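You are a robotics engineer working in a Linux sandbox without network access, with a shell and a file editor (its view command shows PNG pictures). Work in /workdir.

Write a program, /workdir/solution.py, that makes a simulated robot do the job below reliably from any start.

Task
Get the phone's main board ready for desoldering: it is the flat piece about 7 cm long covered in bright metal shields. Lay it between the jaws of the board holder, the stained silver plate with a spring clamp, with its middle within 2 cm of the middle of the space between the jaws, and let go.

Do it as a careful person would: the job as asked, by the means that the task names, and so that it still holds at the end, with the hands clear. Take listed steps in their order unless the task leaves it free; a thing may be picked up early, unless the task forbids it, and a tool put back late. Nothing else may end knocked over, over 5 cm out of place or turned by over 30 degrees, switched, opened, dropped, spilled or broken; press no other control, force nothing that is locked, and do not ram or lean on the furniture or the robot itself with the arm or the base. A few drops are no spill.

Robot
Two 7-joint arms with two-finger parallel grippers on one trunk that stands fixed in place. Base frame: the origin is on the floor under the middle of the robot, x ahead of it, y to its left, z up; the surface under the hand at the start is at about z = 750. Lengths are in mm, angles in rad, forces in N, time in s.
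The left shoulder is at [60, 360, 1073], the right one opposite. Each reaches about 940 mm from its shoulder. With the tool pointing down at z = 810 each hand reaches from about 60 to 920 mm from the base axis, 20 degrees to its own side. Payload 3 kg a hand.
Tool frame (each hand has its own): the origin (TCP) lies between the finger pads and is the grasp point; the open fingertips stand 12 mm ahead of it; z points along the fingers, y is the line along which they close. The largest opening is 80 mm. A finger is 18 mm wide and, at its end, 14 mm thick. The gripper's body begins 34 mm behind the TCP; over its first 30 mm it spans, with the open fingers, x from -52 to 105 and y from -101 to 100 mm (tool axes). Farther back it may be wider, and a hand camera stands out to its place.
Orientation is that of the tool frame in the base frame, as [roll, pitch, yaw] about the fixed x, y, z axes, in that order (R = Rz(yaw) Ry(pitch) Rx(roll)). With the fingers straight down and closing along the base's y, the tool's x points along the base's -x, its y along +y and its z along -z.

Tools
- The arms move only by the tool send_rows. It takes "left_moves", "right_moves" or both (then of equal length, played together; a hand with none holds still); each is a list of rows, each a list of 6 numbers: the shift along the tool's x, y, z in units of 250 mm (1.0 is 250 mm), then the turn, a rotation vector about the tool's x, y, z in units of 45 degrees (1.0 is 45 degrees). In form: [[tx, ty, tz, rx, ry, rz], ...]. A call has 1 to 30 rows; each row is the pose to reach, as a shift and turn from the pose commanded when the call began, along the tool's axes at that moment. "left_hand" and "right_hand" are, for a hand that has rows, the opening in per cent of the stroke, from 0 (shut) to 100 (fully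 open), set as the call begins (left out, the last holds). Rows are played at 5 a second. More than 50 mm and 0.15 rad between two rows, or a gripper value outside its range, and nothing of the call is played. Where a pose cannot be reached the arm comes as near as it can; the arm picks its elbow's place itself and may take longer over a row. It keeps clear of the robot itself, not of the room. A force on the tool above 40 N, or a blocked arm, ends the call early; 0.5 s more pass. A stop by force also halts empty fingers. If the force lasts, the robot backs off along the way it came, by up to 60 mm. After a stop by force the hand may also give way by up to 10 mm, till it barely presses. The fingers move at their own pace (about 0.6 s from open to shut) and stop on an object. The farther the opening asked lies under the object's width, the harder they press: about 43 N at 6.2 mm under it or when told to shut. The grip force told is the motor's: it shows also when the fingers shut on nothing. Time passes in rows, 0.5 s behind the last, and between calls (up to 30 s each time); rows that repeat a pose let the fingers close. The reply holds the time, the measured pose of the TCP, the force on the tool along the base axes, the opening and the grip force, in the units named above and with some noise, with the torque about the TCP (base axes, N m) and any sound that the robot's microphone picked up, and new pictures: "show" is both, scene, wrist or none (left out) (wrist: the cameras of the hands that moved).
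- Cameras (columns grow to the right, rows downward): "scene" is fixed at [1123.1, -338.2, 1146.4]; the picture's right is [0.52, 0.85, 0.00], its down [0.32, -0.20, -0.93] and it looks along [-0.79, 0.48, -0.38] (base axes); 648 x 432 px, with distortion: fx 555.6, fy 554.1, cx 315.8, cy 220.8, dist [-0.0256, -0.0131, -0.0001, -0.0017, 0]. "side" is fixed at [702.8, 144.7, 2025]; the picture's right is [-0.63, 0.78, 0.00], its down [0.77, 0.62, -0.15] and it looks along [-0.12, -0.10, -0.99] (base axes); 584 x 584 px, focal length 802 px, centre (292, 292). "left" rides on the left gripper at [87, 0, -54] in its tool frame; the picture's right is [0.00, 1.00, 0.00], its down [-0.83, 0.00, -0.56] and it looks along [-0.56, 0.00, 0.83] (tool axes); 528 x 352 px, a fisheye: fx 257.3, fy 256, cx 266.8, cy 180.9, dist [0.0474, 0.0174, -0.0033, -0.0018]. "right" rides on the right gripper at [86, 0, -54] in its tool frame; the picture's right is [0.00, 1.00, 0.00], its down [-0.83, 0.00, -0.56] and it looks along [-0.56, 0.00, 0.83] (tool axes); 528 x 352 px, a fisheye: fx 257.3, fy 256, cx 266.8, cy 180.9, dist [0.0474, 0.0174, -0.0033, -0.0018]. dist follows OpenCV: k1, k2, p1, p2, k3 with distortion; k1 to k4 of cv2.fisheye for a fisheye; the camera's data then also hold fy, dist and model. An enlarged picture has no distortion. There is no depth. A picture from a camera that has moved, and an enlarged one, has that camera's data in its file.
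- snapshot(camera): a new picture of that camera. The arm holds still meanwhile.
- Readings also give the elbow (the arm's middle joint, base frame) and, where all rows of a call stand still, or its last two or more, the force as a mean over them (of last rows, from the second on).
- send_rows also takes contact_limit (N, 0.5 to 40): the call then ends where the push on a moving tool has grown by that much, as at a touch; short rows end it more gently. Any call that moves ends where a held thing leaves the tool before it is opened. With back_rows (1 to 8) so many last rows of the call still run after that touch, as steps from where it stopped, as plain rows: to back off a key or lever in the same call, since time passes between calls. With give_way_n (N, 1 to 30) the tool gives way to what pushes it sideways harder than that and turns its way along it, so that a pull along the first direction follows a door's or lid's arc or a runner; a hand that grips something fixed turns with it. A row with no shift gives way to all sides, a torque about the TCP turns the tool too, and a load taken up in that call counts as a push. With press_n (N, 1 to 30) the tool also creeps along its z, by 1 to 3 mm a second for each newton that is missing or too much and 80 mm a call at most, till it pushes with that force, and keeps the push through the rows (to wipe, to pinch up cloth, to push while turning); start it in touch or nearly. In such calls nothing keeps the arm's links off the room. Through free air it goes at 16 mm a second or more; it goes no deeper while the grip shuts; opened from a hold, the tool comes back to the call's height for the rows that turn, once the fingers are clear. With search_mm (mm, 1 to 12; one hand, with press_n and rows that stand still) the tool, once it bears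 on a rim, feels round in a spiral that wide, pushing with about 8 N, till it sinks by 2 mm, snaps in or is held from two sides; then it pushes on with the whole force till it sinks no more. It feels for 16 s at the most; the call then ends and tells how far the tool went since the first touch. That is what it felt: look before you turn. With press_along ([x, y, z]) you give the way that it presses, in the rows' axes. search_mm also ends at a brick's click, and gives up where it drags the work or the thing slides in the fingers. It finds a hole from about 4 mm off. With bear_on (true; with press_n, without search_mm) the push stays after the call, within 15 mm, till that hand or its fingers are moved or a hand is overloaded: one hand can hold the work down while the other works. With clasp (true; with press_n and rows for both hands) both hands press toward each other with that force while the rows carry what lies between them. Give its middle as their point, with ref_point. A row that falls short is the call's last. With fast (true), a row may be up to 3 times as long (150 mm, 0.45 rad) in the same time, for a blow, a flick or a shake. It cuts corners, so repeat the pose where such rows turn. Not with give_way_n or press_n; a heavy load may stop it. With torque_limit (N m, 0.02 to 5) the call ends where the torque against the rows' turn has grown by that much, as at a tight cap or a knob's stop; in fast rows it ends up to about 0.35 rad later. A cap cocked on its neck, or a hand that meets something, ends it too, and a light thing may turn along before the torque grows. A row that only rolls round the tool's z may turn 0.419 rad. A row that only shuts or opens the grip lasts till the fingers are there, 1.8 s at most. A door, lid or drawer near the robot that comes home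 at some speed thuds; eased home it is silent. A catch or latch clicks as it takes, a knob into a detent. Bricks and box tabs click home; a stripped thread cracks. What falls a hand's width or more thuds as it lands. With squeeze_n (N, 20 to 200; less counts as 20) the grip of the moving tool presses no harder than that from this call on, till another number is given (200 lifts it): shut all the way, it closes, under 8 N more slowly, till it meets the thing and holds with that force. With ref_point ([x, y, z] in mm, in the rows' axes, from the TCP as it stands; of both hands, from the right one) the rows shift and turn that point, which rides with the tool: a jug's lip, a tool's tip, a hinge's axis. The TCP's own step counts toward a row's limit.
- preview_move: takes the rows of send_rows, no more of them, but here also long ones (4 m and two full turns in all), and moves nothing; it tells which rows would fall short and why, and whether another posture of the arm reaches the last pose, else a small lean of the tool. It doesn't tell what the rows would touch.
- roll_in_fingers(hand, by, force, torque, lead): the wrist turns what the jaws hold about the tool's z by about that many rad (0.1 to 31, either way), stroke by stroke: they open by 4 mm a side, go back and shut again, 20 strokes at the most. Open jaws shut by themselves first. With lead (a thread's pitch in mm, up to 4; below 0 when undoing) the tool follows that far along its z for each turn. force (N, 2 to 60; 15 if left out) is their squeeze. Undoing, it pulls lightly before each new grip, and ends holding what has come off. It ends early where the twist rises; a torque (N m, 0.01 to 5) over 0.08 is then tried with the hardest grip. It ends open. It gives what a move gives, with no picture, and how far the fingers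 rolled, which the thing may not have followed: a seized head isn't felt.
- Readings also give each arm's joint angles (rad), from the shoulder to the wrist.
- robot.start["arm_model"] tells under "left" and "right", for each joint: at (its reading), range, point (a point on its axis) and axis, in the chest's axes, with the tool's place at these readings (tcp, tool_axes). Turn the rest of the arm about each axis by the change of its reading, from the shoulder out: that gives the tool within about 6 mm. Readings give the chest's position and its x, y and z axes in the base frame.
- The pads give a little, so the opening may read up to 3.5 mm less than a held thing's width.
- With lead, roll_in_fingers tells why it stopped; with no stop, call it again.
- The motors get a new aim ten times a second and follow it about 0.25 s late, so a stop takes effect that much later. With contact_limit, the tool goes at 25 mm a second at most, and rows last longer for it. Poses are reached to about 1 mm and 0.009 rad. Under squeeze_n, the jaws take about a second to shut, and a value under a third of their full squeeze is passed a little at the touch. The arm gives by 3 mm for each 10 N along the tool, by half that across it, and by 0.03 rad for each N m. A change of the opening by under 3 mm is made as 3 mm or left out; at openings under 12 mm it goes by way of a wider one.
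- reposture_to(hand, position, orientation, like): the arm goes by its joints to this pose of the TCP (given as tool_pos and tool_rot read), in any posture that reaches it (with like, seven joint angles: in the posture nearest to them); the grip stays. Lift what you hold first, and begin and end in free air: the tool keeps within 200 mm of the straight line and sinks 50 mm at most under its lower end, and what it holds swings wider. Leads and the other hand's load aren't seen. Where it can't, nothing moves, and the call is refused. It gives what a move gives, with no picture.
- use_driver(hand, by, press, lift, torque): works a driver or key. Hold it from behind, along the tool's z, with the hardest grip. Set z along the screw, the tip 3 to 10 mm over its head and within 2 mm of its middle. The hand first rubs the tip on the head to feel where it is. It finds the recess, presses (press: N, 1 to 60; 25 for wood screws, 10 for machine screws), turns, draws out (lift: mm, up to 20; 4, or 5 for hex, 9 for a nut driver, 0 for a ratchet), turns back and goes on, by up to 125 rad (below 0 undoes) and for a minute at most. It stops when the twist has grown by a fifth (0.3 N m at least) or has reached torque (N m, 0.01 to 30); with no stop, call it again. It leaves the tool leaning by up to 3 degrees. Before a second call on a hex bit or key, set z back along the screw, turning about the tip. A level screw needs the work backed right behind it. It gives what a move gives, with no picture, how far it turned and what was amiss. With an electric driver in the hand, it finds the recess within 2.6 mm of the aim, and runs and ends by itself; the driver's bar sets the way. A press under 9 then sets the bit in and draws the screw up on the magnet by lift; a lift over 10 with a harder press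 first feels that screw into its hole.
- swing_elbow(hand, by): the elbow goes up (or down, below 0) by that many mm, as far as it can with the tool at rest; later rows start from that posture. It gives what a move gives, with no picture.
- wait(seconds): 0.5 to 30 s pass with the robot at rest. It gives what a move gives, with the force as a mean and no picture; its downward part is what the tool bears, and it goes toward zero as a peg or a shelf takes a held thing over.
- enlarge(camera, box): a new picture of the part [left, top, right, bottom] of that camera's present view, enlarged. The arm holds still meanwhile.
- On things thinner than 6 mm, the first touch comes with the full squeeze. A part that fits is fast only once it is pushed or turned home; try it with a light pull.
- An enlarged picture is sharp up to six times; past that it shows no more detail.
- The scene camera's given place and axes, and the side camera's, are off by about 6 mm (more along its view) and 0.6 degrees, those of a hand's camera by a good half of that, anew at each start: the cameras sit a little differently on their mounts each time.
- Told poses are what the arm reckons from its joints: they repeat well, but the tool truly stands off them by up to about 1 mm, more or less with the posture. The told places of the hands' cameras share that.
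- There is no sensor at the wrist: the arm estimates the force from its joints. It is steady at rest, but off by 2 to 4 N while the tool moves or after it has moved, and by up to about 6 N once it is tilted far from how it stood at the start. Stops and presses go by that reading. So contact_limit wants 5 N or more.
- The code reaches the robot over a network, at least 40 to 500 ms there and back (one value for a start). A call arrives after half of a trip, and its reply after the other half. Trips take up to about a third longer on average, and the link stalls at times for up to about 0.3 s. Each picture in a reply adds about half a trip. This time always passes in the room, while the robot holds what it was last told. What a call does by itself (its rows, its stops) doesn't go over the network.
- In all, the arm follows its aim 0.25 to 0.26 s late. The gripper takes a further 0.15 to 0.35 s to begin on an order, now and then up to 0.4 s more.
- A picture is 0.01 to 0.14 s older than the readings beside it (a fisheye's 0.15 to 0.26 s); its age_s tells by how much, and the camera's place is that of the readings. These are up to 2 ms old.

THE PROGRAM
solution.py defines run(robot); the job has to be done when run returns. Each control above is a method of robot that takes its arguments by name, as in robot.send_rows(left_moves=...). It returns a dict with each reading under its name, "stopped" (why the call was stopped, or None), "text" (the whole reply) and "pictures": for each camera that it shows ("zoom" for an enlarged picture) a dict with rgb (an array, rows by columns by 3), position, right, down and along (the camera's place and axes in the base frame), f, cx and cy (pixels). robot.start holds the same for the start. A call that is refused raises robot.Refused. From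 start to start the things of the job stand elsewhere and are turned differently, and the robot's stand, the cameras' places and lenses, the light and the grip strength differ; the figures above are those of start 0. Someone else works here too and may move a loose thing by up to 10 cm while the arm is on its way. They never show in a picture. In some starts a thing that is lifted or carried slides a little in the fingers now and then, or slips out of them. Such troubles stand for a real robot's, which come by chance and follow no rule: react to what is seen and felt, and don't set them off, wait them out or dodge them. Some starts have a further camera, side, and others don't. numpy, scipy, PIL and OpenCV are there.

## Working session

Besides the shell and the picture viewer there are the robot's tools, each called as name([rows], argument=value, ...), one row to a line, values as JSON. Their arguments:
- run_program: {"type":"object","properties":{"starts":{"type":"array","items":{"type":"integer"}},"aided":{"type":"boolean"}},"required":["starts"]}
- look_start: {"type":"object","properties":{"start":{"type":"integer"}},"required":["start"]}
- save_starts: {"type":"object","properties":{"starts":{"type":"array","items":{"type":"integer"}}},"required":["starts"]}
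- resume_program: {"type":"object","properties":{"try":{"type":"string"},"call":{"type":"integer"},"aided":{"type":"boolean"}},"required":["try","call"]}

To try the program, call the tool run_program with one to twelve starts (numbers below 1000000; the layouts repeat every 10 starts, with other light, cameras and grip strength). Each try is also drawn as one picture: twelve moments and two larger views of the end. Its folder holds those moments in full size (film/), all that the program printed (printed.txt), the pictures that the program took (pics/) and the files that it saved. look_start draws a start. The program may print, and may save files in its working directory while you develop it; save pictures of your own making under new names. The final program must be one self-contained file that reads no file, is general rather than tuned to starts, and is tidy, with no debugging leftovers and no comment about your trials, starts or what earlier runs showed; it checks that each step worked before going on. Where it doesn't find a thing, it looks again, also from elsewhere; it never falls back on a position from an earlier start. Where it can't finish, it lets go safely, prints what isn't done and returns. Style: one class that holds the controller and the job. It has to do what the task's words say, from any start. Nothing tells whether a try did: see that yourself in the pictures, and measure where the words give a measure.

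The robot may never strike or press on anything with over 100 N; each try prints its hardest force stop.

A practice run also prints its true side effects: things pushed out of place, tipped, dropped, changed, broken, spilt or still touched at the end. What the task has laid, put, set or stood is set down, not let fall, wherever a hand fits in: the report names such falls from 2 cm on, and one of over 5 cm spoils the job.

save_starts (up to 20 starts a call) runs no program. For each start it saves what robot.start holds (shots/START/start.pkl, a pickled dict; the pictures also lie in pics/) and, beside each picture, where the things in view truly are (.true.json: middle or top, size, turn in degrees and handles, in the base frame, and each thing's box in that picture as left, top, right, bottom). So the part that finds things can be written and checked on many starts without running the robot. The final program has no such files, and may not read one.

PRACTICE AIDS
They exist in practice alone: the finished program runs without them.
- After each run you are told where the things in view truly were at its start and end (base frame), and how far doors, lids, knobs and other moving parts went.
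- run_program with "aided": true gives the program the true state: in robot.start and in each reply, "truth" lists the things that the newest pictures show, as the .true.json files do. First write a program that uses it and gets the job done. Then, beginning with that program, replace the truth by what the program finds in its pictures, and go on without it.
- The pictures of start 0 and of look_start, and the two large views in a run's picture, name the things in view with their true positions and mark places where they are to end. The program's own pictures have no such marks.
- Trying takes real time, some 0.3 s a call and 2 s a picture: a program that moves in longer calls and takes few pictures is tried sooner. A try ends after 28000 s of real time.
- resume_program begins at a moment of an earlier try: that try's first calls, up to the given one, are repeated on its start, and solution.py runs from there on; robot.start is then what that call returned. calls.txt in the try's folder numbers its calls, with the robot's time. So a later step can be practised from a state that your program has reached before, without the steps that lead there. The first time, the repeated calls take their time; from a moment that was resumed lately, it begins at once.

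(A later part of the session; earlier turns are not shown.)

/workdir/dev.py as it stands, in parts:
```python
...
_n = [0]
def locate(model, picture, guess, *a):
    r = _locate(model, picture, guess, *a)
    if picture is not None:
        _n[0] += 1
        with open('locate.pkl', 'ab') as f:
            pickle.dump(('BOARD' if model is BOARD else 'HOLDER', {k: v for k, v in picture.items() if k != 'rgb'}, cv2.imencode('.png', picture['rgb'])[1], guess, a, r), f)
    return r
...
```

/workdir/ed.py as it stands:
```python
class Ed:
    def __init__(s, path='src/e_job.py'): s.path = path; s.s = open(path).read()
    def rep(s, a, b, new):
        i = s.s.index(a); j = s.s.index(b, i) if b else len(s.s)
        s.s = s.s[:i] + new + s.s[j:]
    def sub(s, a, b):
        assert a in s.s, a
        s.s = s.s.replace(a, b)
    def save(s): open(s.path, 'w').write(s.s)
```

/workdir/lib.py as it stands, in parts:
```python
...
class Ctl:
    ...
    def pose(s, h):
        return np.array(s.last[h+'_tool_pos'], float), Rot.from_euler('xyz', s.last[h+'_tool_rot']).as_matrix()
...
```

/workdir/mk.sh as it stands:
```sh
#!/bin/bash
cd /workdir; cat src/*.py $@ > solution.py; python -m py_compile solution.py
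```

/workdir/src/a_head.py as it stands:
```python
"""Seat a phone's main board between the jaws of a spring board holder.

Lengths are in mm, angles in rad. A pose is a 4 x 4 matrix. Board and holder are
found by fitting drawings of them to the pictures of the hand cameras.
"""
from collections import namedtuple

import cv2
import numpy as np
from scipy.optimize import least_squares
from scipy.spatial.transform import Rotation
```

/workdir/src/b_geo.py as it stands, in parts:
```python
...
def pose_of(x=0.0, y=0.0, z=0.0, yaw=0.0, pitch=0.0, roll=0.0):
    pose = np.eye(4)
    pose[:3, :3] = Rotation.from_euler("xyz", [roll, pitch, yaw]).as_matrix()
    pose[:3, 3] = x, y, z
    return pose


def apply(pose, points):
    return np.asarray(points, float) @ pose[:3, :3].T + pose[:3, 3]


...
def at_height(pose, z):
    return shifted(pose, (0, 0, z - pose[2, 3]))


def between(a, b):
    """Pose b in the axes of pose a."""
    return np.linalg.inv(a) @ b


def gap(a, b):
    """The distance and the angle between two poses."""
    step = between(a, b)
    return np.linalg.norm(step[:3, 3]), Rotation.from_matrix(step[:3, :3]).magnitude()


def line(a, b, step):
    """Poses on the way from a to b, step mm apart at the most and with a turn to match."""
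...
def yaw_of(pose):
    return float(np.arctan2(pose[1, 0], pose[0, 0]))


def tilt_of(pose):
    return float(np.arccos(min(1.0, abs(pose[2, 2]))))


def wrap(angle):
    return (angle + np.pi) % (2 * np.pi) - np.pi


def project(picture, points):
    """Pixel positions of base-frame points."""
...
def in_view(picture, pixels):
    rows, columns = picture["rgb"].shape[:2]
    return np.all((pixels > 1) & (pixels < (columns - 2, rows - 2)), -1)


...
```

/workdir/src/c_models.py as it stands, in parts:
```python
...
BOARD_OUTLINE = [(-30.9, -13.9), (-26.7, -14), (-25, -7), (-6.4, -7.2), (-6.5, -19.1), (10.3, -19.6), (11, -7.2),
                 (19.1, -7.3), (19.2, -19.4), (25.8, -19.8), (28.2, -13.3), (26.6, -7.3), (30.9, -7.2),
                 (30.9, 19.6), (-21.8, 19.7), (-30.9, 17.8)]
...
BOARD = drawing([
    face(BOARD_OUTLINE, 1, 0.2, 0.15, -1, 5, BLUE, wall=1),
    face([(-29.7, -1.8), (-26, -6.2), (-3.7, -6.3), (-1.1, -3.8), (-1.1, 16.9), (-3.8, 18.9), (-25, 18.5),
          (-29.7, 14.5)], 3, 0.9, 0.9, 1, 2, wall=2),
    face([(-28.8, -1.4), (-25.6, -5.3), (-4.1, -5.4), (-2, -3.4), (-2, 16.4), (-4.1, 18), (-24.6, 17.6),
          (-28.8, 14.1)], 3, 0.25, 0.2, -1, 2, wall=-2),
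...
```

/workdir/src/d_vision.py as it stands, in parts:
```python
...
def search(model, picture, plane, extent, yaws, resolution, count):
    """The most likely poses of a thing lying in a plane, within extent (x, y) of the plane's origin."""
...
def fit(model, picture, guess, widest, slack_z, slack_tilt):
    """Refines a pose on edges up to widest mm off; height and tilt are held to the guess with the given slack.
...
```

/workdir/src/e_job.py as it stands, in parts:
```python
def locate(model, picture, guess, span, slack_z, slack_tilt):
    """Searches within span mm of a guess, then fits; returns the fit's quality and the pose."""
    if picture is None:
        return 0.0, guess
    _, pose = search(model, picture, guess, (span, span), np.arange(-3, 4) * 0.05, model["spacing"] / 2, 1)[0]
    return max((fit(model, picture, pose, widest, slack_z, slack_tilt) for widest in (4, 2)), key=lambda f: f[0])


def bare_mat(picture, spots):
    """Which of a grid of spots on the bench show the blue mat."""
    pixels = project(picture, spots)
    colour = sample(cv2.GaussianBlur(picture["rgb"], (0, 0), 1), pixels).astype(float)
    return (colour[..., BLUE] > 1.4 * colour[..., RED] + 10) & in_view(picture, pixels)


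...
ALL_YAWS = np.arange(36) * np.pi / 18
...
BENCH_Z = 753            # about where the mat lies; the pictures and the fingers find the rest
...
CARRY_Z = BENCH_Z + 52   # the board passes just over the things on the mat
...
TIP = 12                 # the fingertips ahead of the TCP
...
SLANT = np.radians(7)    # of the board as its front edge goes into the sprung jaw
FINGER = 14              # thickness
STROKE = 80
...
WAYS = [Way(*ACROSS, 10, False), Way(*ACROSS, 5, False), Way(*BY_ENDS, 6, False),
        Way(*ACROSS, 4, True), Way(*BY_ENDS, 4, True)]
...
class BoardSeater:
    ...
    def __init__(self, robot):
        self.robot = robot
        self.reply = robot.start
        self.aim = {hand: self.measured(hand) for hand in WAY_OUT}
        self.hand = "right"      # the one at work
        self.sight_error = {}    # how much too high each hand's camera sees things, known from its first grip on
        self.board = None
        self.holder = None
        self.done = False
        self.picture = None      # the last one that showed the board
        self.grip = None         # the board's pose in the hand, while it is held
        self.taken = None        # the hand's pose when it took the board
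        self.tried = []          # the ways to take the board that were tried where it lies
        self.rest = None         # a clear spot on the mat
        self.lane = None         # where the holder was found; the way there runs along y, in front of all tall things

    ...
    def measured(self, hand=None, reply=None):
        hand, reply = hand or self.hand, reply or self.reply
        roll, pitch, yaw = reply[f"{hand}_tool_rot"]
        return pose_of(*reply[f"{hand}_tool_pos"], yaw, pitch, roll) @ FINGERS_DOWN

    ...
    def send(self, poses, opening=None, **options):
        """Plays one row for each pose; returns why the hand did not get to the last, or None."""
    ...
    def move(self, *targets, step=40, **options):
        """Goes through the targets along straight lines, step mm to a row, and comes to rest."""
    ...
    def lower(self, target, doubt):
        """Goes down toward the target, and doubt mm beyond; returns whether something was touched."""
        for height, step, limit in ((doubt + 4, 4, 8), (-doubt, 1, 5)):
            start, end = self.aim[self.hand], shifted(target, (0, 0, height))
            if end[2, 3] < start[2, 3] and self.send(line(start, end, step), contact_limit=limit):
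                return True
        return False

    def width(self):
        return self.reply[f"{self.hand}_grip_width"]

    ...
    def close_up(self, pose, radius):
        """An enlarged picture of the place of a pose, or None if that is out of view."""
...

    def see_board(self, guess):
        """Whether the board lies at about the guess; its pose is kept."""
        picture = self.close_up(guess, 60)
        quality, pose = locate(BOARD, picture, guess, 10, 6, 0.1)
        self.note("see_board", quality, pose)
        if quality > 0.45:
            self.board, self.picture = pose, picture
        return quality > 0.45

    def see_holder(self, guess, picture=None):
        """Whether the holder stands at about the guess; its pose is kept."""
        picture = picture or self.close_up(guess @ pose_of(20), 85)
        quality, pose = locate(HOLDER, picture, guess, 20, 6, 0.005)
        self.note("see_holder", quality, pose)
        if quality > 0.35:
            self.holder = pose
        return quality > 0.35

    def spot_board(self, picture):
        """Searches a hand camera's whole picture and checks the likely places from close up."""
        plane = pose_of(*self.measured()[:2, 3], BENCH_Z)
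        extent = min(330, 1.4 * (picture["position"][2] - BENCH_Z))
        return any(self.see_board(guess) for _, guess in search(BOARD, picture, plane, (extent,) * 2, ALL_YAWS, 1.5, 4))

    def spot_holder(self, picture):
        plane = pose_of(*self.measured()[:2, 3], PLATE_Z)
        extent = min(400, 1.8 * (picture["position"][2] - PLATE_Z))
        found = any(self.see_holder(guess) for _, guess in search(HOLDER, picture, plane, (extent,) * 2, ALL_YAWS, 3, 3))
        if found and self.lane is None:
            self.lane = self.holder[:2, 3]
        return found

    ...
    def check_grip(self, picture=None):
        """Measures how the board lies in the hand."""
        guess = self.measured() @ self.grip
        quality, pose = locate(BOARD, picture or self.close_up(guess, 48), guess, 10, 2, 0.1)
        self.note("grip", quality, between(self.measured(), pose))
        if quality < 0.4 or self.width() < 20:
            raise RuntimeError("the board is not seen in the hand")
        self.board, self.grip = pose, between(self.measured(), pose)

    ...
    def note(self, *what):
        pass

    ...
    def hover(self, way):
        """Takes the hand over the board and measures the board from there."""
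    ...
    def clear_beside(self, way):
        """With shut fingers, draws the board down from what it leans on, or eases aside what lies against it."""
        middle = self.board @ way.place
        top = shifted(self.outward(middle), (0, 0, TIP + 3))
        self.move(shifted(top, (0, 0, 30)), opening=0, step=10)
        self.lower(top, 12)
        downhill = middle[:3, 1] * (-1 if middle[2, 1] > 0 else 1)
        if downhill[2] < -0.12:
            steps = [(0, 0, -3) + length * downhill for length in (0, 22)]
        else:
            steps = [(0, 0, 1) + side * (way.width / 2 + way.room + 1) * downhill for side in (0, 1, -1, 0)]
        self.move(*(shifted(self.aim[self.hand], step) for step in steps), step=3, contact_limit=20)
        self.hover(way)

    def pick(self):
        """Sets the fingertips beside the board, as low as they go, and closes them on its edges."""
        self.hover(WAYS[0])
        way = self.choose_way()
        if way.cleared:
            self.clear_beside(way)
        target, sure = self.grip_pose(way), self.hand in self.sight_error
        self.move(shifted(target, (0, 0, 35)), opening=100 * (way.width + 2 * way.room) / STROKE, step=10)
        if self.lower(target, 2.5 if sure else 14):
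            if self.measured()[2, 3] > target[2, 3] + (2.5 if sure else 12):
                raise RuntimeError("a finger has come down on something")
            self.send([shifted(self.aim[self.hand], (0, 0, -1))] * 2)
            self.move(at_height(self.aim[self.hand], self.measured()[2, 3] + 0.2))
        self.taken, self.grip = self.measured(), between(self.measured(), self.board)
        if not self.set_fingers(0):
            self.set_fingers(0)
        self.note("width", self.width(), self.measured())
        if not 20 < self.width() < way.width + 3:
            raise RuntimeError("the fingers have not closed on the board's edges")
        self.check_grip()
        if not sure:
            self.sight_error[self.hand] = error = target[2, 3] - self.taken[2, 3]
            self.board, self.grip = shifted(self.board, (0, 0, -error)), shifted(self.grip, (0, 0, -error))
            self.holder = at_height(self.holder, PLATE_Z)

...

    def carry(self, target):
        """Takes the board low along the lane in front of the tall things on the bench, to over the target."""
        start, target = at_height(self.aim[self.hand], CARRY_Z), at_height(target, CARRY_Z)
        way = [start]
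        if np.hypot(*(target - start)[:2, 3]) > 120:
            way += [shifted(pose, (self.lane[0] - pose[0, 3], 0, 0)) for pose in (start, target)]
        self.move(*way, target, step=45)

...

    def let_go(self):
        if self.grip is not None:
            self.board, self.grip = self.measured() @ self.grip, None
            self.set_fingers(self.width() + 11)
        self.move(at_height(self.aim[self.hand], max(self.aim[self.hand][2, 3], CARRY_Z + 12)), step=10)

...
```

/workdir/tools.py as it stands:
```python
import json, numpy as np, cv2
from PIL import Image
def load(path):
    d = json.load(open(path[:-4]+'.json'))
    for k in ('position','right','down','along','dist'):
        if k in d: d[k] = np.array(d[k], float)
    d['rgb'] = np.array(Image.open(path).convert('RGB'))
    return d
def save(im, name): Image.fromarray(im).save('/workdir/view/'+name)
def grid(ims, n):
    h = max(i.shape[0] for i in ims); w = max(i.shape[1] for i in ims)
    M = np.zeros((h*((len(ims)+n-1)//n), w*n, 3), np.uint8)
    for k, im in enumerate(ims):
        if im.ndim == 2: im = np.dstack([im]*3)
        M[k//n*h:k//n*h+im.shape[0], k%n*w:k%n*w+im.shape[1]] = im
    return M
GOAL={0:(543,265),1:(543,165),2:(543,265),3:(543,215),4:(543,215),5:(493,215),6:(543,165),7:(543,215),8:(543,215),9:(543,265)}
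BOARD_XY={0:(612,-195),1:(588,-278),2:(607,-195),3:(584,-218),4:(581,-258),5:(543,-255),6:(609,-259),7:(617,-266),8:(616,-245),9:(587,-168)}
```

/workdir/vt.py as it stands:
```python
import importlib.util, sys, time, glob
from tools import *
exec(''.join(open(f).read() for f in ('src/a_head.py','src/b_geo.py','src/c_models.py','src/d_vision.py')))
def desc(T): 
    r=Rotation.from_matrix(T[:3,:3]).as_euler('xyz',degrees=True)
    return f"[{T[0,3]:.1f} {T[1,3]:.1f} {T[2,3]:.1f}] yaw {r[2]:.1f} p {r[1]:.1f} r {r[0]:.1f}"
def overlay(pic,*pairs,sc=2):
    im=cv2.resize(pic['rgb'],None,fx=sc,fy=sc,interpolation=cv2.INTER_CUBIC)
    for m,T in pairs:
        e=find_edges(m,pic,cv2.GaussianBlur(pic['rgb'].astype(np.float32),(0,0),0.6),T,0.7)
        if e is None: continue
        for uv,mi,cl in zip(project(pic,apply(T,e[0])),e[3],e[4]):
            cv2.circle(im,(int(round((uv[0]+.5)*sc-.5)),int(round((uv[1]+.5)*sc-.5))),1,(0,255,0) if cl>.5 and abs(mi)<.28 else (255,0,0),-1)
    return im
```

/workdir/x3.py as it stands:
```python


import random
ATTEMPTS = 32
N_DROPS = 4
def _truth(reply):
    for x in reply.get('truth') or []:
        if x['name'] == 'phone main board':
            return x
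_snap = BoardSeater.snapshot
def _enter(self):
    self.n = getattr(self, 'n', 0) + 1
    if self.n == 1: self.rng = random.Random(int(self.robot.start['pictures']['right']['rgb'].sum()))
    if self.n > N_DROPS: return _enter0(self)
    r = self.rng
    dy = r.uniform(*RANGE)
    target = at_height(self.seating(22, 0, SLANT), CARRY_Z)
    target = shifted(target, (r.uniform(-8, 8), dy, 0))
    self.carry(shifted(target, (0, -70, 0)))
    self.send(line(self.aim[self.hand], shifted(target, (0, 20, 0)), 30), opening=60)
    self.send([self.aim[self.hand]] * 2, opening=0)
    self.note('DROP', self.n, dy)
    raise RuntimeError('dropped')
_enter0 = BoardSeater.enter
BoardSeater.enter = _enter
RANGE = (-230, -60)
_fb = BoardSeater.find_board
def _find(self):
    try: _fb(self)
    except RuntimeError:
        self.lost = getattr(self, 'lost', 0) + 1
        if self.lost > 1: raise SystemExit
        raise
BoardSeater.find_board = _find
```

View /workdir/view/a.png

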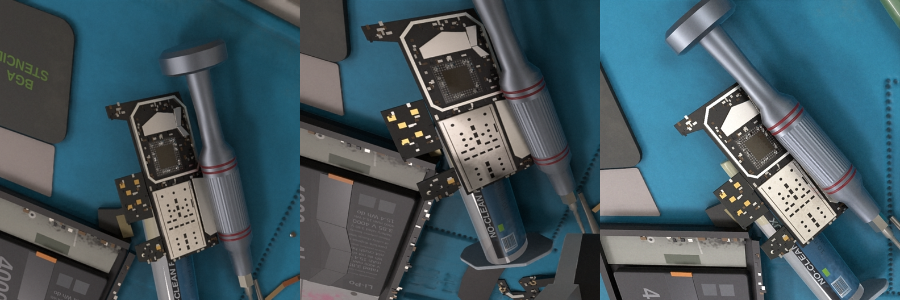

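```bash
cd /workdir; cat > sift.py <<'E'
from vt import *
import pickle
def records(run):
    out=[]
    with open(f'runs/{run}/locate.pkl','rb') as f:
        while True:
            try: m,p,png,g,a,r=pickle.load(f)
            except EOFError: break
            p['rgb']=cv2.imdecode(png,1); out.append((m,p,g,a,r))
    return out
def features(picture):
    grey=cv2.cvtColor(picture['rgb'],cv2.COLOR_RGB2GRAY)
    spots,looks=cv2.SIFT_create(contrastThreshold=0.02).detectAndCompute(cv2.resize(grey,None,fx=1,fy=1),None)
    return np.array([s.pt for s in spots]),looks
def rays(picture,pixels):
    xy=(pixels-(picture['cx'],picture['cy']))/picture['f']
    return np.c_[xy,np.ones(len(xy))]@np.array([picture[a] for a in ('right','down','along')])
def marks(picture,pose):
    pixels,looks=features(picture)
    eye=apply(np.linalg.inv(pose),picture['position']); r=rays(picture,pixels)@pose[:3,:3]
    pts=eye+r*((2-eye[2])/r[:,2:])
    on=np.array([cv2.pointPolygonTest(np.float32(BOARD_OUTLINE),(float(x),float(y)),False)>0 for x,y,_ in pts])
    return pts[on],looks[on]
def recognise(mk,picture):
    pixels,looks=features(picture)
    pairs=[a for a,b in cv2.BFMatcher().knnMatch(mk[1],looks,k=2) if a.distance<0.85*b.distance]
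    if len(pairs)<8: return 0,None
    P=mk[0][[p.queryIdx for p in pairs]]; U=pixels[[p.trainIdx for p in pairs]]
    K=np.array([[picture['f'],0,picture['cx']],[0,picture['f'],picture['cy']],[0,0,1]])
    ok,rv,tv,inl=cv2.solvePnPRansac(P,U,K,None,iterationsCount=2000,reprojectionError=5,flags=cv2.SOLVEPNP_AP3P)
    if not ok: return 0,None
    cam=np.eye(4); cam[:3,:3]=np.array([picture[a] for a in ('right','down','along')]).T; cam[:3,3]=picture['position']
    T=np.eye(4); T[:3,:3]=cv2.Rodrigues(rv)[0]; T[:3,3]=tv.ravel()
    return len(inl),cam@T
if __name__=='__main__':
  for run,B in (('019_start3',(526,-37,771)),('019_start0',(531,22,767)),('019_start7',(526,-17,767))):
    R=[r for r in records(run) if r[0]=='BOARD']
    ref=[r for r in R if r[4][0]>0.7][1]
    mk=marks(ref[1],ref[4][1]); print(run,len(mk[0]),ref[1]['rgb'].shape)
    k=0
    for m,p,g,a,r in R[-70:]:
        uv=project(p,np.array(B,float))
        if in_view(p,uv) and r[0]<0.6:
            t=time.time(); n,T=recognise(mk,p)
            s=f"{n} px/mm {p['f']/np.linalg.norm(p['position']-B):.1f} uv {uv.round()}"
            if n:
                q,T2=max((fit(BOARD,p,T,w,6,0.2) for w in (4,2)),key=lambda f:f[0]); s+=f" {desc(T)} -> {q:.2f} {desc(T2)}"
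            print(' ',s,f'{time.time()-t:.2f}s'); k+=1
            if k>7: break
E
python -c "import cv2; print(cv2.__version__)"; python sift.py
```

```text
4.12.0
019_start3 467 (528, 528, 3)
  57 px/mm 3.3 uv [ 47. 172.] [529.7 -36.0 760.0] yaw 40.2 p -46.5 r 33.4 -> 0.15 [532.6 -37.2 756.1] yaw 37.2 p -43.4 r 33.3 0.23s
  85 px/mm 3.7 uv [325. 351.] [524.7 -38.5 771.5] yaw 37.6 p -51.3 r 35.9 -> 0.15 [523.2 -37.2 774.9] yaw 34.3 p -48.7 r 39.3 0.22s
  87 px/mm 4.5 uv [283. 201.] [526.1 -37.7 768.7] yaw 38.1 p -50.3 r 36.5 -> 0.11 [525.0 -37.6 768.7] yaw 39.6 p -49.9 r 34.0 0.22s
  55 px/mm 4.0 uv [292. 335.] [523.4 -37.6 773.2] yaw 47.5 p -61.1 r 20.7 -> 0.15 [520.4 -36.9 786.1] yaw 51.1 p -64.0 r 15.3 0.23s
  49 px/mm 4.0 uv [294. 332.] [524.6 -37.5 770.8] yaw 47.0 p -58.1 r 18.1 -> 0.15 [526.8 -37.8 761.8] yaw 51.0 p -55.2 r 11.1 0.24s
019_start0 527 (528, 528, 3)
  10 px/mm 4.3 uv [274. 351.] [523.9 19.0 776.1] yaw 40.6 p -72.3 r 30.2 -> 0.23 [525.2 20.8 771.3] yaw 37.8 p -65.8 r 24.7 0.33s
  35 px/mm 3.1 uv [301. 329.] [524.8 22.5 771.6] yaw 60.9 p -61.0 r 9.8 -> 0.14 [523.8 23.4 772.1] yaw 57.9 p -60.9 r 12.2 0.22s
  11 px/mm 4.3 uv [272. 350.] [522.6 18.7 778.0] yaw 39.2 p -68.3 r 26.9 -> 0.20 [522.5 19.3 775.9] yaw 37.7 p -69.4 r 26.6 0.34s
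  38 px/mm 3.1 uv [305. 332.] [523.3 22.5 774.2] yaw 58.4 p -60.1 r 12.9 -> 0.13 [527.3 12.3 762.3] yaw 66.9 p -60.9 r 6.3 0.21s
  34 px/mm 3.4 uv [224. 223.] [526.6 19.4 767.5] yaw 59.9 p -62.4 r 4.0 -> 0.14 [530.2 12.9 760.7] yaw 56.5 p -62.4 r 7.0 0.22s
  5 px/mm 2.9 uv [275. 313.] [-2398502323841149874409381355206991735748888497526778363904.0 1215341685638378156378118215694878922091634151495334625280.0 2496567649833964813138118281757543797471838578217590980608.0] yaw -93.4 p -38.8 r 173.5 -> 0.00 [-2398502323841149874409381355206991735748888497526778363904.0 1215341685638378156378118215694878922091634151495334625280.0 2496567649833964813138118281757543797471838578217590980608.0] yaw -93.4 p -38.8 r 173.5 0.18s
019_start7 487 (528, 528, 3)
  10 px/mm 3.5 uv [ 90. 151.] [-69320.6 -38816.2 149317.9] yaw -45.9 p -10.7 r 117.3 -> 0.00 [-69320.6 -38816.2 149317.9] yaw -45.9 p -10.7 r 117.3 0.17s
  10 px/mm 3.2 uv [330. 316.] [-259.2 -4308.0 3621.0] yaw 112.6 p 58.9 r -110.5 -> 0.00 [-259.2 -4308.0 3621.0] yaw 112.6 p 58.9 r -110.5 0.14s
```

```bash
cd /workdir; python - <<'E'
from ed import Ed
e=Ed('sift.py')
e.rep("    ok,rv,tv,inl=","if __name__",'''    _,inl=cv2.findHomography(P[:,:2],U,cv2.RANSAC,5)
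    if inl is None or inl.sum()<8: return 0,[]
    inl=inl.ravel()>0
    n,rvs,tvs,err=cv2.solvePnPGeneric(P[inl]*(1,1,0),U[inl],K,None,flags=cv2.SOLVEPNP_IPPE)
    cam=np.eye(4); cam[:3,:3]=np.array([picture[a] for a in ('right','down','along')]).T; cam[:3,3]=picture['position']
    out=[]
    for rv,tv in zip(rvs,tvs):
        T=np.eye(4); T[:3,:3]=cv2.Rodrigues(rv)[0]; T[:3,3]=tv.ravel(); out.append(cam@T@pose_of(z=-2))
    return inl.sum(),out
''')
e.sub('''                q,T2=max((fit(BOARD,p,T,w,6,0.2) for w in (4,2)),key=lambda f:f[0]); s+=f" {desc(T)} -> {q:.2f} {desc(T2)}"''',
'''                for T1 in T:
                    if abs(T1[2,3]-765)>60: continue
                    q,T2=max((fit(BOARD,p,T1,w,6,0.2) for w in (4,2)),key=lambda f:f[0]); s+=f" | t{np.degrees(tilt_of(T1)):.0f} -> {q:.2f} {desc(T2)}"''')
e.sub(" uv {uv.round()}","")
e.save()
E
python sift.py
```

```text
019_start3 467 (528, 528, 3)
  58 px/mm 3.3 | t41 -> 0.88 [526.1 -40.1 769.3] yaw 35.0 p -6.6 r -39.9 | t37 -> 0.88 [526.1 -40.1 769.3] yaw 35.0 p -6.6 r -39.9 0.39s
  89 px/mm 3.7 | t40 -> 0.87 [526.1 -40.1 769.3] yaw 35.1 p -6.6 r -39.6 | t39 -> 0.87 [526.1 -40.1 769.3] yaw 35.1 p -6.6 r -39.6 0.37s
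  89 px/mm 4.5 | t41 -> 0.88 [526.1 -40.0 769.4] yaw 35.1 p -6.6 r -39.5 | t39 -> 0.88 [526.1 -40.0 769.4] yaw 35.1 p -6.6 r -39.5 0.38s
  59 px/mm 4.0 | t38 -> 0.84 [525.5 -39.8 769.6] yaw 35.1 p -6.7 r -40.2 | t22 -> 0.55 [526.2 -37.3 763.4] yaw 38.1 p -19.0 r 18.6 0.43s
  58 px/mm 4.0 | t38 -> 0.84 [525.3 -39.8 770.2] yaw 35.1 p -6.8 r -40.2 | t22 -> 0.56 [526.2 -37.6 764.1] yaw 38.5 p -18.7 r 16.0 0.36s
019_start0 527 (528, 528, 3)
numpy/linalg/_linalg.py:2431: RuntimeWarning: invalid value encountered in det
  r = _umath_linalg.det(a, signature=signature)
Traceback (most recent call last):
  File "/workdir/sift.py", line 53, in <module>
    q,T2=max((fit(BOARD,p,T1,w,6,0.2) for w in (4,2)),key=lambda f:f[0]); s+=f" | t{np.degrees(tilt_of(T1)):.0f} -> {q:.2f} {desc(T2)}"
                                                                                                                             ~~~~^^^^
  File "/workdir/vt.py", line 5, in desc
    r=Rotation.from_matrix(T[:3,:3]).as_euler('xyz',degrees=True)
      ~~~~~~~~~~~~~~~~~~~~^^^^^^^^^^
  File "scipy/spatial/transform/_rotation.pyx", line 1159, in scipy.spatial.transform._rotation.Rotation.from_matrix
numpy.linalg.LinAlgError: SVD did not converge
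```

```bash
cd /workdir; cat >> src/d_vision.py <<'E'


def features(picture):
    """Pixel positions of the small details in an enlarged picture, and their looks."""
    grey = cv2.cvtColor(picture["rgb"], cv2.COLOR_RGB2GRAY)
    spots, looks = cv2.SIFT_create(contrastThreshold=0.02).detectAndCompute(grey, None)
    return np.array([spot.pt for spot in spots]).reshape(-1, 2), looks


def camera_pose(picture):
    pose = pose_of(*picture["position"])
    pose[:3, :3] = np.transpose([picture[axis] for axis in ("right", "down", "along")])
    return pose


def marks_of(model, picture, pose):
    """The details on a flat thing of known pose: their places on it, and their looks."""
    pixels, looks = features(picture)
    camera = between(pose @ pose_of(z=model["plane"]), camera_pose(picture))
    rays = np.c_[(pixels - (picture["cx"], picture["cy"])) / picture["f"], np.ones(len(pixels))] @ camera[:3, :3].T
    places = camera[:3, 3] - rays * camera[2, 3] / rays[:, 2:]
    outline = model["faces"][0]["outline"].astype(np.float32)
    inside = np.array([cv2.pointPolygonTest(outline, (x, y), False) > 0 for x, y, _ in places])
    return places[inside], looks[inside]


def recognise(model, marks, picture):
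    """The poses, however steep, that a flat thing may have by where its marks show in a picture."""
    pixels, looks = features(picture)
    if len(pixels) < 10:
        return []
    matches = {a.trainIdx: a.queryIdx for a, b in cv2.BFMatcher().knnMatch(marks[1], looks, k=2)
               if a.distance < 0.85 * b.distance}
    if len(matches) < 8:
        return []
    places, pixels = marks[0][list(matches.values())], pixels[list(matches)]
    agree = cv2.findHomography(places[:, :2], pixels, cv2.RANSAC, 5)[1].ravel() > 0
    if agree.sum() < 8:
        return []
    lens = np.array([[picture["f"], 0, picture["cx"]], [0, picture["f"], picture["cy"]], [0, 0, 1]])
    _, turns, shifts, _ = cv2.solvePnPGeneric(places[agree], pixels[agree], lens, None, flags=cv2.SOLVEPNP_IPPE)
    return [camera_pose(picture) @ pose_of(*shift.ravel(), *Rotation.from_rotvec(turn.ravel()).as_euler("xyz")[::-1])
            @ pose_of(z=-model["plane"]) for turn, shift in zip(turns, shifts)
            if np.isfinite([turn, shift]).all() and 40 < shift[2, 0] < 400]
E
python - <<'E'
from ed import Ed
e = Ed()
e.rep('def locate(', 'def bare_mat', '''def locate(model, picture, guess, span, slack_z, slack_tilt, marks=None):
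    """Searches within span mm of a guess, and anywhere for the marks, then fits; returns the quality and the pose."""
    if picture is None:
        return 0.0, guess
    _, pose = search(model, picture, guess, (span, span), np.arange(-3, 4) * 0.05, model["spacing"] / 2, 1)[0]
    fits = [fit(model, picture, pose, widest, slack_z, slack_tilt) for widest in (4, 2)]
    if marks is not None and max(quality for quality, _ in fits) < 0.75:
        fits += [fit(model, picture, pose, 3, 6, 0.2) for pose in recognise(model, marks, picture)]
    return max(fits, key=lambda f: f[0])


''')
e.sub('''        self.picture = None ''', '''        self.marks = None        # the details on the board
        self.picture = None ''')
e.rep('    def see_board(', '    def see_holder(', '''    def see_board(self, guess, radius=60):
        """Whether the board lies at about the guess; its pose is kept."""
        picture = self.close_up(guess, radius)
        quality, pose = locate(BOARD, picture, guess, 10, 6, 0.1, self.marks)
        self.note("see_board", quality, pose)
        if quality > 0.45:
            self.board, self.picture = pose, picture
        return quality > 0.45

''')
e.rep('    def spot_board(', '    def spot_holder(', '''    def spot_board(self, picture):
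        """Searches a hand camera's whole picture and checks the likely places from close up."""
        plane = pose_of(*self.measured()[:2, 3], BENCH_Z)
        if self.marks is not None and self.see_board(plane, 100):
            return True
        extent = min(330, 1.4 * (picture["position"][2] - BENCH_Z))
        return any(self.see_board(guess) for _, guess in search(BOARD, picture, plane, (extent,) * 2, ALL_YAWS, 1.5, 4))

''')
e.sub('''guess, 10, 2, 0.1)''', '''guess, 10, 2, 0.1, self.marks)''')
e.sub('''        if quality < 0.4 or self.width() < 20:''', '''        if quality < 0.4 or self.width() < 20 or gap(guess, pose)[0] > 15:''')
e.sub('''        self.hover(WAYS[0])
''', '''        self.hover(WAYS[0])
        if self.marks is None:
            self.marks = marks_of(BOARD, self.picture, self.board)
''')
e.sub("(way.width / 2 + way.room + 1)", "(way.width / 2 + way.room + 4)")
e.rep('    def carry(', '    def let_go(', '''    def crosswise(self, x, y, z):
        """The hand's pose that holds the board across the slim tools on the bench: it cannot fall between them so."""
        return pose_of(x, y, z, wrap(2 * (CROSSWISE - yaw_of(self.grip))) / 2)

    def carry(self, target):
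        """Takes the board low along the lane to over the target."""
        start, target = at_height(self.aim[self.hand], CARRY_Z), at_height(target, CARRY_Z)
        way = [start]
        if np.hypot(*(target - start)[:2, 3]) > 120:
            way += [self.crosswise(self.lane[0], min(pose[1, 3], self.lane[1] - 100), CARRY_Z) for pose in (start, target)]
        self.move(*way, target, step=45)

    def set_down(self):
        """Lays the board on the clear spot of the mat."""
        target = self.crosswise(*self.rest + (0, 0, TIP))
        self.carry(target)
        self.lower(target, 4)
        self.let_go()

''')
e.sub("FINGER = 14 ", "CROSSWISE = -0.7         # the board's yaw on its way\nFINGER = 14 ")
e.save()
e = Ed('x3.py')
e.rep("    target = at_height(self.seating", "    self.send([self.aim", '''    x = self.lane[0] + r.uniform(-5, 5)
    a, b = (self.crosswise(x, self.lane[1] + dy + d, CARRY_Z) for d in (-90, 30))
    self.move(self.crosswise(x, min(a[1, 3], self.aim[self.hand][1, 3]), CARRY_Z), a, step=45)
    self.send(line(a, b, 41), opening=60)
''')
e.sub("RANGE = (-230, -60)", "RANGE = (-240, -90)")
e.sub("N_DROPS = 4", "N_DROPS = 6")
e.sub("ATTEMPTS = 32", "ATTEMPTS = 40")
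e.save()
E
./mk.sh dev.py x3.py
```

```text
(no output)
```

run_program(starts=[7,3,9], aided=true)

```text
start 7: the program ran to its end; ended at 902 s after 432 calls; force stops 1, the hardest at 40 N; side effects: sim tray dark tipped; sim tray dark was pushed out of place; flux syringe was pushed out of place; picture: runs/020_start7/film.png
truly, at the start (base frame, mm): phone main board middle [617.0, -266.0, 754.0], turned -90.0 degrees; holder jaws top [543.0, 215.0, 772.0], turned -64.0 degrees; ring light thumbscrew middle [538.0, 357.0, 971.0], turned to -0.0 degrees (shut 0.0, open 360.0); zoom knob middle [522.0, 377.0, 997.0], turned to 0.0 degrees (shut 0.0, open 270.0); focus knob middle [661.0, 324.0, 965.0], turned to -0.2 degrees (shut -300.0, open 300.0); microscope head middle [562.0, 400.0, 1048.0], slid to -0.0 (shut -20.0, open 20.0); toothbrush middle [525.0, 67.0, 758.0], turned 129.0 degrees; holder jaw middle [569.0, 228.0, 771.0], slid to -3.0 (shut -3.0, open 8.0); board holder middle [560.0, 223.0, 769.0], turned -64.0 degrees; alcohol bottle cap middle [697.0, 12.0, 868.0], turned -138.0 degrees; soldering iron middle [471.0, 255.0, 764.0], turned 180.0 degrees; crumpled tissue middle [600.0, 90.0, 760.0]; copper wick end middle [550.0, 256.0, 765.0], turned to 0.0 degrees (shut -60.0, open 60.0); used wick piece middle [551.0, 36.0, 753.0], turned -90.0 degrees; copper wick middle middle [540.0, 269.0, 764.0], turned to 0.2 degrees (shut -60.0, open 60.0); copper wick root middle [528.0, 281.0, 763.0], turned to 2.2 degrees (shut -60.0, open 60.0)
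truly, at the end (base frame, mm): phone main board middle [545.0, 211.0, 773.0], turned -65.0 degrees; holder jaws top [543.0, 215.0, 772.0], turned -64.0 degrees; toothbrush middle [516.0, 75.0, 759.0], turned 132.0 degrees; grey screwdriver middle [517.0, 5.0, 761.0], turned -73.0 degrees; used wick piece middle [552.0, 36.0, 753.0], turned -89.0 degrees; flux syringe cap middle [581.0, 3.0, 762.0], turned 102.0 degrees; steel spatula middle [608.0, 56.0, 755.0], turned 135.0 degrees; earpiece speaker middle [554.0, -52.0, 754.0], turned -89.0 degrees; crumpled tissue middle [608.0, 103.0, 759.0]; flux syringe middle [618.0, 10.0, 763.0], turned 102.0 degrees; stencil case middle [513.0, -100.0, 754.0], turned -90.0 degrees; zoom knob middle [522.0, 377.0, 997.0], turned to 0.0 degrees (shut 0.0, open 270.0); soldering iron middle [471.0, 255.0, 764.0], turned 180.0 degrees; board holder middle [560.0, 223.0, 769.0], turned -64.0 degrees; plastic pry pick middle [546.0, -101.0, 753.0], turned -90.0 degrees; green film scrap middle [637.0, 44.0, 753.0], turned -90.0 degrees
truly, parts that move: ring light thumbscrew turns from 0 (shut) to 360 (open) degrees: -0 at the start, -0 to -0 on the way, -0 at the end; zoom knob turns from 0 (shut) to 270 (open) degrees: 0 at the start, 0 to 0 on the way, 0 at the end; focus knob turns from -300 (shut) to 300 (open) degrees: -0.2 at the start, -0.2 to -0.2 on the way, -0.2 at the end; microscope head slides from -20 (shut) to 20 (open) mm: -0 at the start, -0 to -0 on the way, -0 at the end; holder jaw slides from -3 (shut) to 8 (open) mm: -3 at the start, -3 to 2.5 on the way, -0 at the end; copper wick end turns from -60 (shut) to 60 (open) degrees: 0 at the start, 0 to 0 on the way, 0 at the end; copper wick middle turns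 from -60 (shut) to 60 (open) degrees: 0.2 at the start, 0.2 to 0.2 on the way, 0.2 at the end; copper wick root turns from -60 (shut) to 60 (open) degrees: 2.2 at the start, 2.2 to 2.2 on the way, 2.2 at the end
attempt dropped
attempt a finger has come down on something
attempt a finger has come down on something
attempt stopped in row 11 (right hand): the force on the tool passed its limit at 40 N (the readings are from after the stop); the commanded pose is now the measured one
attempt a finger has come down on something
attempt a finger has come down on something
attempt a finger has come down on something
attempt a finger has come down on something
attempt a finger has come down on something
attempt dropped
attempt a finger has come down on something
attempt the board has moved
attempt a finger has come down on something
attempt a finger has come down on something
attempt a finger has come down on something
attempt a finger has come down on something
attempt a finger has come down on something
attempt the board has moved
attempt a finger has come down on something
attempt a finger has come down on something
attempt a finger has come down on something
attempt dropped
attempt a finger has come down on something
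attempt a finger has come down on something
attempt dropped
attempt a finger has come down on something
attempt dropped
attempt a finger has come down on something
attempt dropped
attempt a finger has come down on something
attempt a finger has come down on something
attempt a finger has come down on something
attempt a finger has come down on something
attempt a finger has come down on something
attempt a finger has come down on something
The board is clamped between the jaws of the holder.

start 3: the program ran to its end; ended at 1146 s after 543 calls; force stops 1, the hardest at 40 N; side effects: none; picture: runs/020_start3/film.png
truly, at the start (base frame, mm): phone main board middle [584.0, -218.0, 754.0], turned -90.0 degrees; holder jaws top [543.0, 215.0, 772.0], turned -64.0 degrees; focus knob middle [661.0, 324.0, 965.0], turned to -0.2 degrees (shut -300.0, open 300.0); ring light thumbscrew middle [538.0, 357.0, 971.0], turned to -0.0 degrees (shut 0.0, open 360.0); zoom knob middle [522.0, 377.0, 997.0], turned to 0.0 degrees (shut 0.0, open 270.0); microscope head middle [562.0, 400.0, 1048.0], slid to -0.0 (shut -20.0, open 20.0); ring light switch middle [630.0, 438.0, 1023.0], turned to 44.0 degrees (shut 0.0, open 44.0); holder jaw middle [569.0, 228.0, 771.0], slid to -3.0 (shut -3.0, open 8.0); board holder middle [560.0, 223.0, 769.0], turned -64.0 degrees; glue tube cap middle [666.0, 226.0, 776.0], turned 174.0 degrees; black screwdriver middle [644.0, 234.0, 768.0], turned -174.0 degrees; copper wick end middle [550.0, 256.0, 765.0], turned to 0.0 degrees (shut -60.0, open 60.0); copper wick middle middle [540.0, 269.0, 764.0], turned to 0.2 degrees (shut -60.0, open 60.0); copper wick root middle [528.0, 281.0, 763.0], turned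 to 2.2 degrees (shut -60.0, open 60.0); alcohol bottle cap middle [697.0, 12.0, 868.0], turned -138.0 degrees; solder paste jar middle [566.0, 320.0, 775.0], turned 10.0 degrees
truly, at the end (base frame, mm): phone main board middle [561.0, 15.0, 754.0], turned 41.0 degrees; holder jaws top [543.0, 215.0, 772.0], turned -64.0 degrees; steel dipping dish middle [705.0, -360.0, 764.0], turned -90.0 degrees; zoom knob middle [522.0, 377.0, 997.0], turned to 0.0 degrees (shut 0.0, open 270.0); scrap tin middle [705.0, -560.0, 768.0], turned -90.0 degrees; plate temperature dial middle [770.0, -484.0, 779.0], turned to 0.0 degrees (shut 0.0, open 270.0); microscope head middle [562.0, 400.0, 1048.0], slid to -0.0 (shut -20.0, open 20.0); soldering iron middle [471.0, 255.0, 764.0], turned 180.0 degrees; preheating plate switch middle [767.0, -540.0, 775.0], turned to -0.0 degrees (shut 0.0, open 44.0); solder wick spool middle [511.0, 305.0, 764.0], turned -90.0 degrees; preheating plate middle [854.0, -460.0, 789.0], turned -90.0 degrees; preheating plate cord middle [831.0, -294.0, 766.0]; plastic pry pick middle [545.0, -100.0, 753.0], turned -90.0 degrees; solder paste jar middle [566.0, 320.0, 775.0], turned 10.0 degrees; stencil case middle [512.0, -100.0, 754.0], turned -90.0 degrees; board holder middle [560.0, 223.0, 769.0], turned -64.0 degrees
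truly, parts that move: focus knob turns from -300 (shut) to 300 (open) degrees: -0.2 at the start, -0.2 to -0.2 on the way, -0.2 at the end; ring light thumbscrew turns from 0 (shut) to 360 (open) degrees: -0 at the start, -0 to -0 on the way, -0 at the end; zoom knob turns from 0 (shut) to 270 (open) degrees: 0 at the start, 0 to 0 on the way, 0 at the end; microscope head slides from -20 (shut) to 20 (open) mm: -0 at the start, -0 to -0 on the way, -0 at the end; ring light switch turns from 0 (shut) to 44 (open) degrees: 44 at the start, 44 to 44 on the way, 44 at the end; holder jaw slides from -3 (shut) to 8 (open) mm: -3 at the start, -3 to -3 on the way, -3 at the end; copper wick end turns from -60 (shut) to 60 (open) degrees: 0 at the start, 0 to 0 on the way, 0 at the end; copper wick middle turns from -60 (shut) to 60 (open) degrees: 0.2 at the start, 0.2 to 0.2 on the way, 0.2 at the end
attempt dropped
attempt the board is not seen in the hand
attempt dropped
attempt a finger has come down on something
attempt a finger has come down on something
attempt a finger has come down on something
attempt a finger has come down on something
attempt a finger has come down on something
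attempt a finger has come down on something
attempt dropped
attempt a finger has come down on something
attempt dropped
attempt a finger has come down on something
attempt a finger has come down on something
attempt the board has moved
attempt a finger has come down on something
attempt a finger has come down on something
attempt a finger has come down on something
attempt dropped
attempt a finger has come down on something
attempt the board is not seen in the hand
attempt a finger has come down on something
attempt a finger has come down on something
attempt a finger has come down on something
attempt a finger has come down on something
attempt the fingers have not closed on the board's edges
attempt the fingers have not closed on the board's edges
attempt the fingers have not closed on the board's edges
attempt dropped
attempt the fingers have not closed on the board's edges
attempt the board is not seen in the hand
attempt the fingers have not closed on the board's edges
attempt the board is not to be seen

start 9: the program ran to its end; ended at 956 s after 477 calls; force stops 0; side effects: none; picture: runs/020_start9/film.png
truly, at the start (base frame, mm): phone main board middle [587.0, -168.0, 754.0], turned -90.0 degrees; holder jaws top [543.0, 265.0, 772.0], turned -64.0 degrees; ring light thumbscrew middle [538.0, 407.0, 971.0], turned to -0.0 degrees (shut 0.0, open 360.0); zoom knob middle [522.0, 427.0, 997.0], turned to 0.0 degrees (shut 0.0, open 270.0); microscope head middle [562.0, 450.0, 1048.0], slid to -0.0 (shut -20.0, open 20.0); focus knob middle [661.0, 374.0, 965.0], turned to -0.2 degrees (shut -300.0, open 300.0); soldering iron middle [471.0, 305.0, 764.0], turned 180.0 degrees; solder wick spool middle [511.0, 355.0,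 764.0], turned -90.0 degrees; copper wick end middle [550.0, 306.0, 765.0], turned to 0.0 degrees (shut -60.0, open 60.0); holder jaw middle [569.0, 278.0, 771.0], slid to -3.0 (shut -3.0, open 8.0); board holder middle [560.0, 273.0, 769.0], turned -64.0 degrees; solder paste jar middle [566.0, 370.0, 775.0], turned 10.0 degrees; grey chip middle [596.0, 408.0, 761.0], turned -94.0 degrees; green chip middle [608.0, 394.0, 761.0], turned -94.0 degrees; paste jar lid middle [635.0, 369.0, 764.0], turned -90.0 degrees; black screwdriver middle [644.0, 284.0, 768.0], turned -174.0 degrees
truly, at the end (base frame, mm): phone main board middle [546.0, -9.0, 759.0], turned -153.0 degrees; holder jaws top [543.0, 265.0, 772.0], turned -64.0 degrees; grey screwdriver middle [512.0, 69.0, 761.0], turned 146.0 degrees; stencil case middle [510.0, -64.0, 754.0], turned -98.0 degrees; flux syringe cap middle [555.0, 32.0, 762.0], turned 115.0 degrees; earpiece speaker middle [552.0, -1.0, 754.0], turned -90.0 degrees; plastic pry pick middle [545.0, -50.0, 753.0], turned -90.0 degrees; used wick piece middle [548.0, 78.0, 753.0], turned -104.0 degrees; flux syringe middle [590.0, 48.0, 762.0], turned 115.0 degrees; toothbrush middle [503.0, 144.0, 762.0], turned -51.0 degrees; phone battery middle [617.0, -30.0, 760.0], turned -91.0 degrees; opened phone middle [629.0, -32.0, 757.0], turned -91.0 degrees; steel spatula middle [611.0, 102.0, 755.0], turned 133.0 degrees; flex cable middle [634.0, 39.0, 755.0], turned -90.0 degrees; charging board middle [631.0, 66.0, 754.0], turned -99.0 degrees; alcohol bottle cap middle [697.0, 62.0, 868.0], turned -138.0 degrees
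truly, parts that move: ring light thumbscrew turns from 0 (shut) to 360 (open) degrees: -0 at the start, -0 to -0 on the way, -0 at the end; zoom knob turns from 0 (shut) to 270 (open) degrees: 0 at the start, 0 to 0 on the way, 0 at the end; microscope head slides from -20 (shut) to 20 (open) mm: -0 at the start, -0 to -0 on the way, -0 at the end; focus knob turns from -300 (shut) to 300 (open) degrees: -0.2 at the start, -0.2 to -0.2 on the way, -0.2 at the end; copper wick end turns from -60 (shut) to 60 (open) degrees: 0 at the start, 0 to 0 on the way, 0 at the end; holder jaw slides from -3 (shut) to 8 (open) mm: -3 at the start, -3 to -3 on the way, -3 at the end; plate temperature dial turns from 0 (shut) to 270 (open) degrees: 0 at the start, 0 to 0 on the way, 0 at the end; copper wick root turns from -60 (shut) to 60 (open) degrees: 2.2 at the start, 2.2 to 2.2 on the way, 2.2 at the end
attempt the fingers have not closed on the board's edges
attempt dropped
attempt a finger has come down on something
attempt the board has moved
attempt a finger has come down on something
attempt a finger has come down on something
attempt a finger has come down on something
attempt the fingers have not closed on the board's edges
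attempt a finger has come down on something
attempt a finger has come down on something
attempt dropped
attempt dropped
attempt a finger has come down on something
attempt a finger has come down on something
attempt a finger has come down on something
attempt a finger has come down on something
attempt a finger has come down on something
attempt a finger has come down on something
attempt a finger has come down on something
attempt the fingers have not closed on the board's edges
attempt dropped
attempt a finger has come down on something
attempt the board has moved
attempt the board has moved
attempt a finger has come down on something
attempt a finger has come down on something
attempt a finger has come down on something
attempt dropped
attempt a finger has come down on something
attempt dropped
attempt a finger has come down on something
attempt stopped in row 7 (left hand): the force on the tool changed by as much as was asked; the commanded pose now lies on the row's line, as far along as the tool got
attempt a finger has come down on something
attempt a finger has come down on something
attempt a finger has come down on something
attempt a finger has come down on something
attempt a finger has come down on something
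attempt a finger has come down on something
attempt a finger has come down on something
attempt a finger has come down on something
Not done: the board is not clamped between the jaws of the holder.
```

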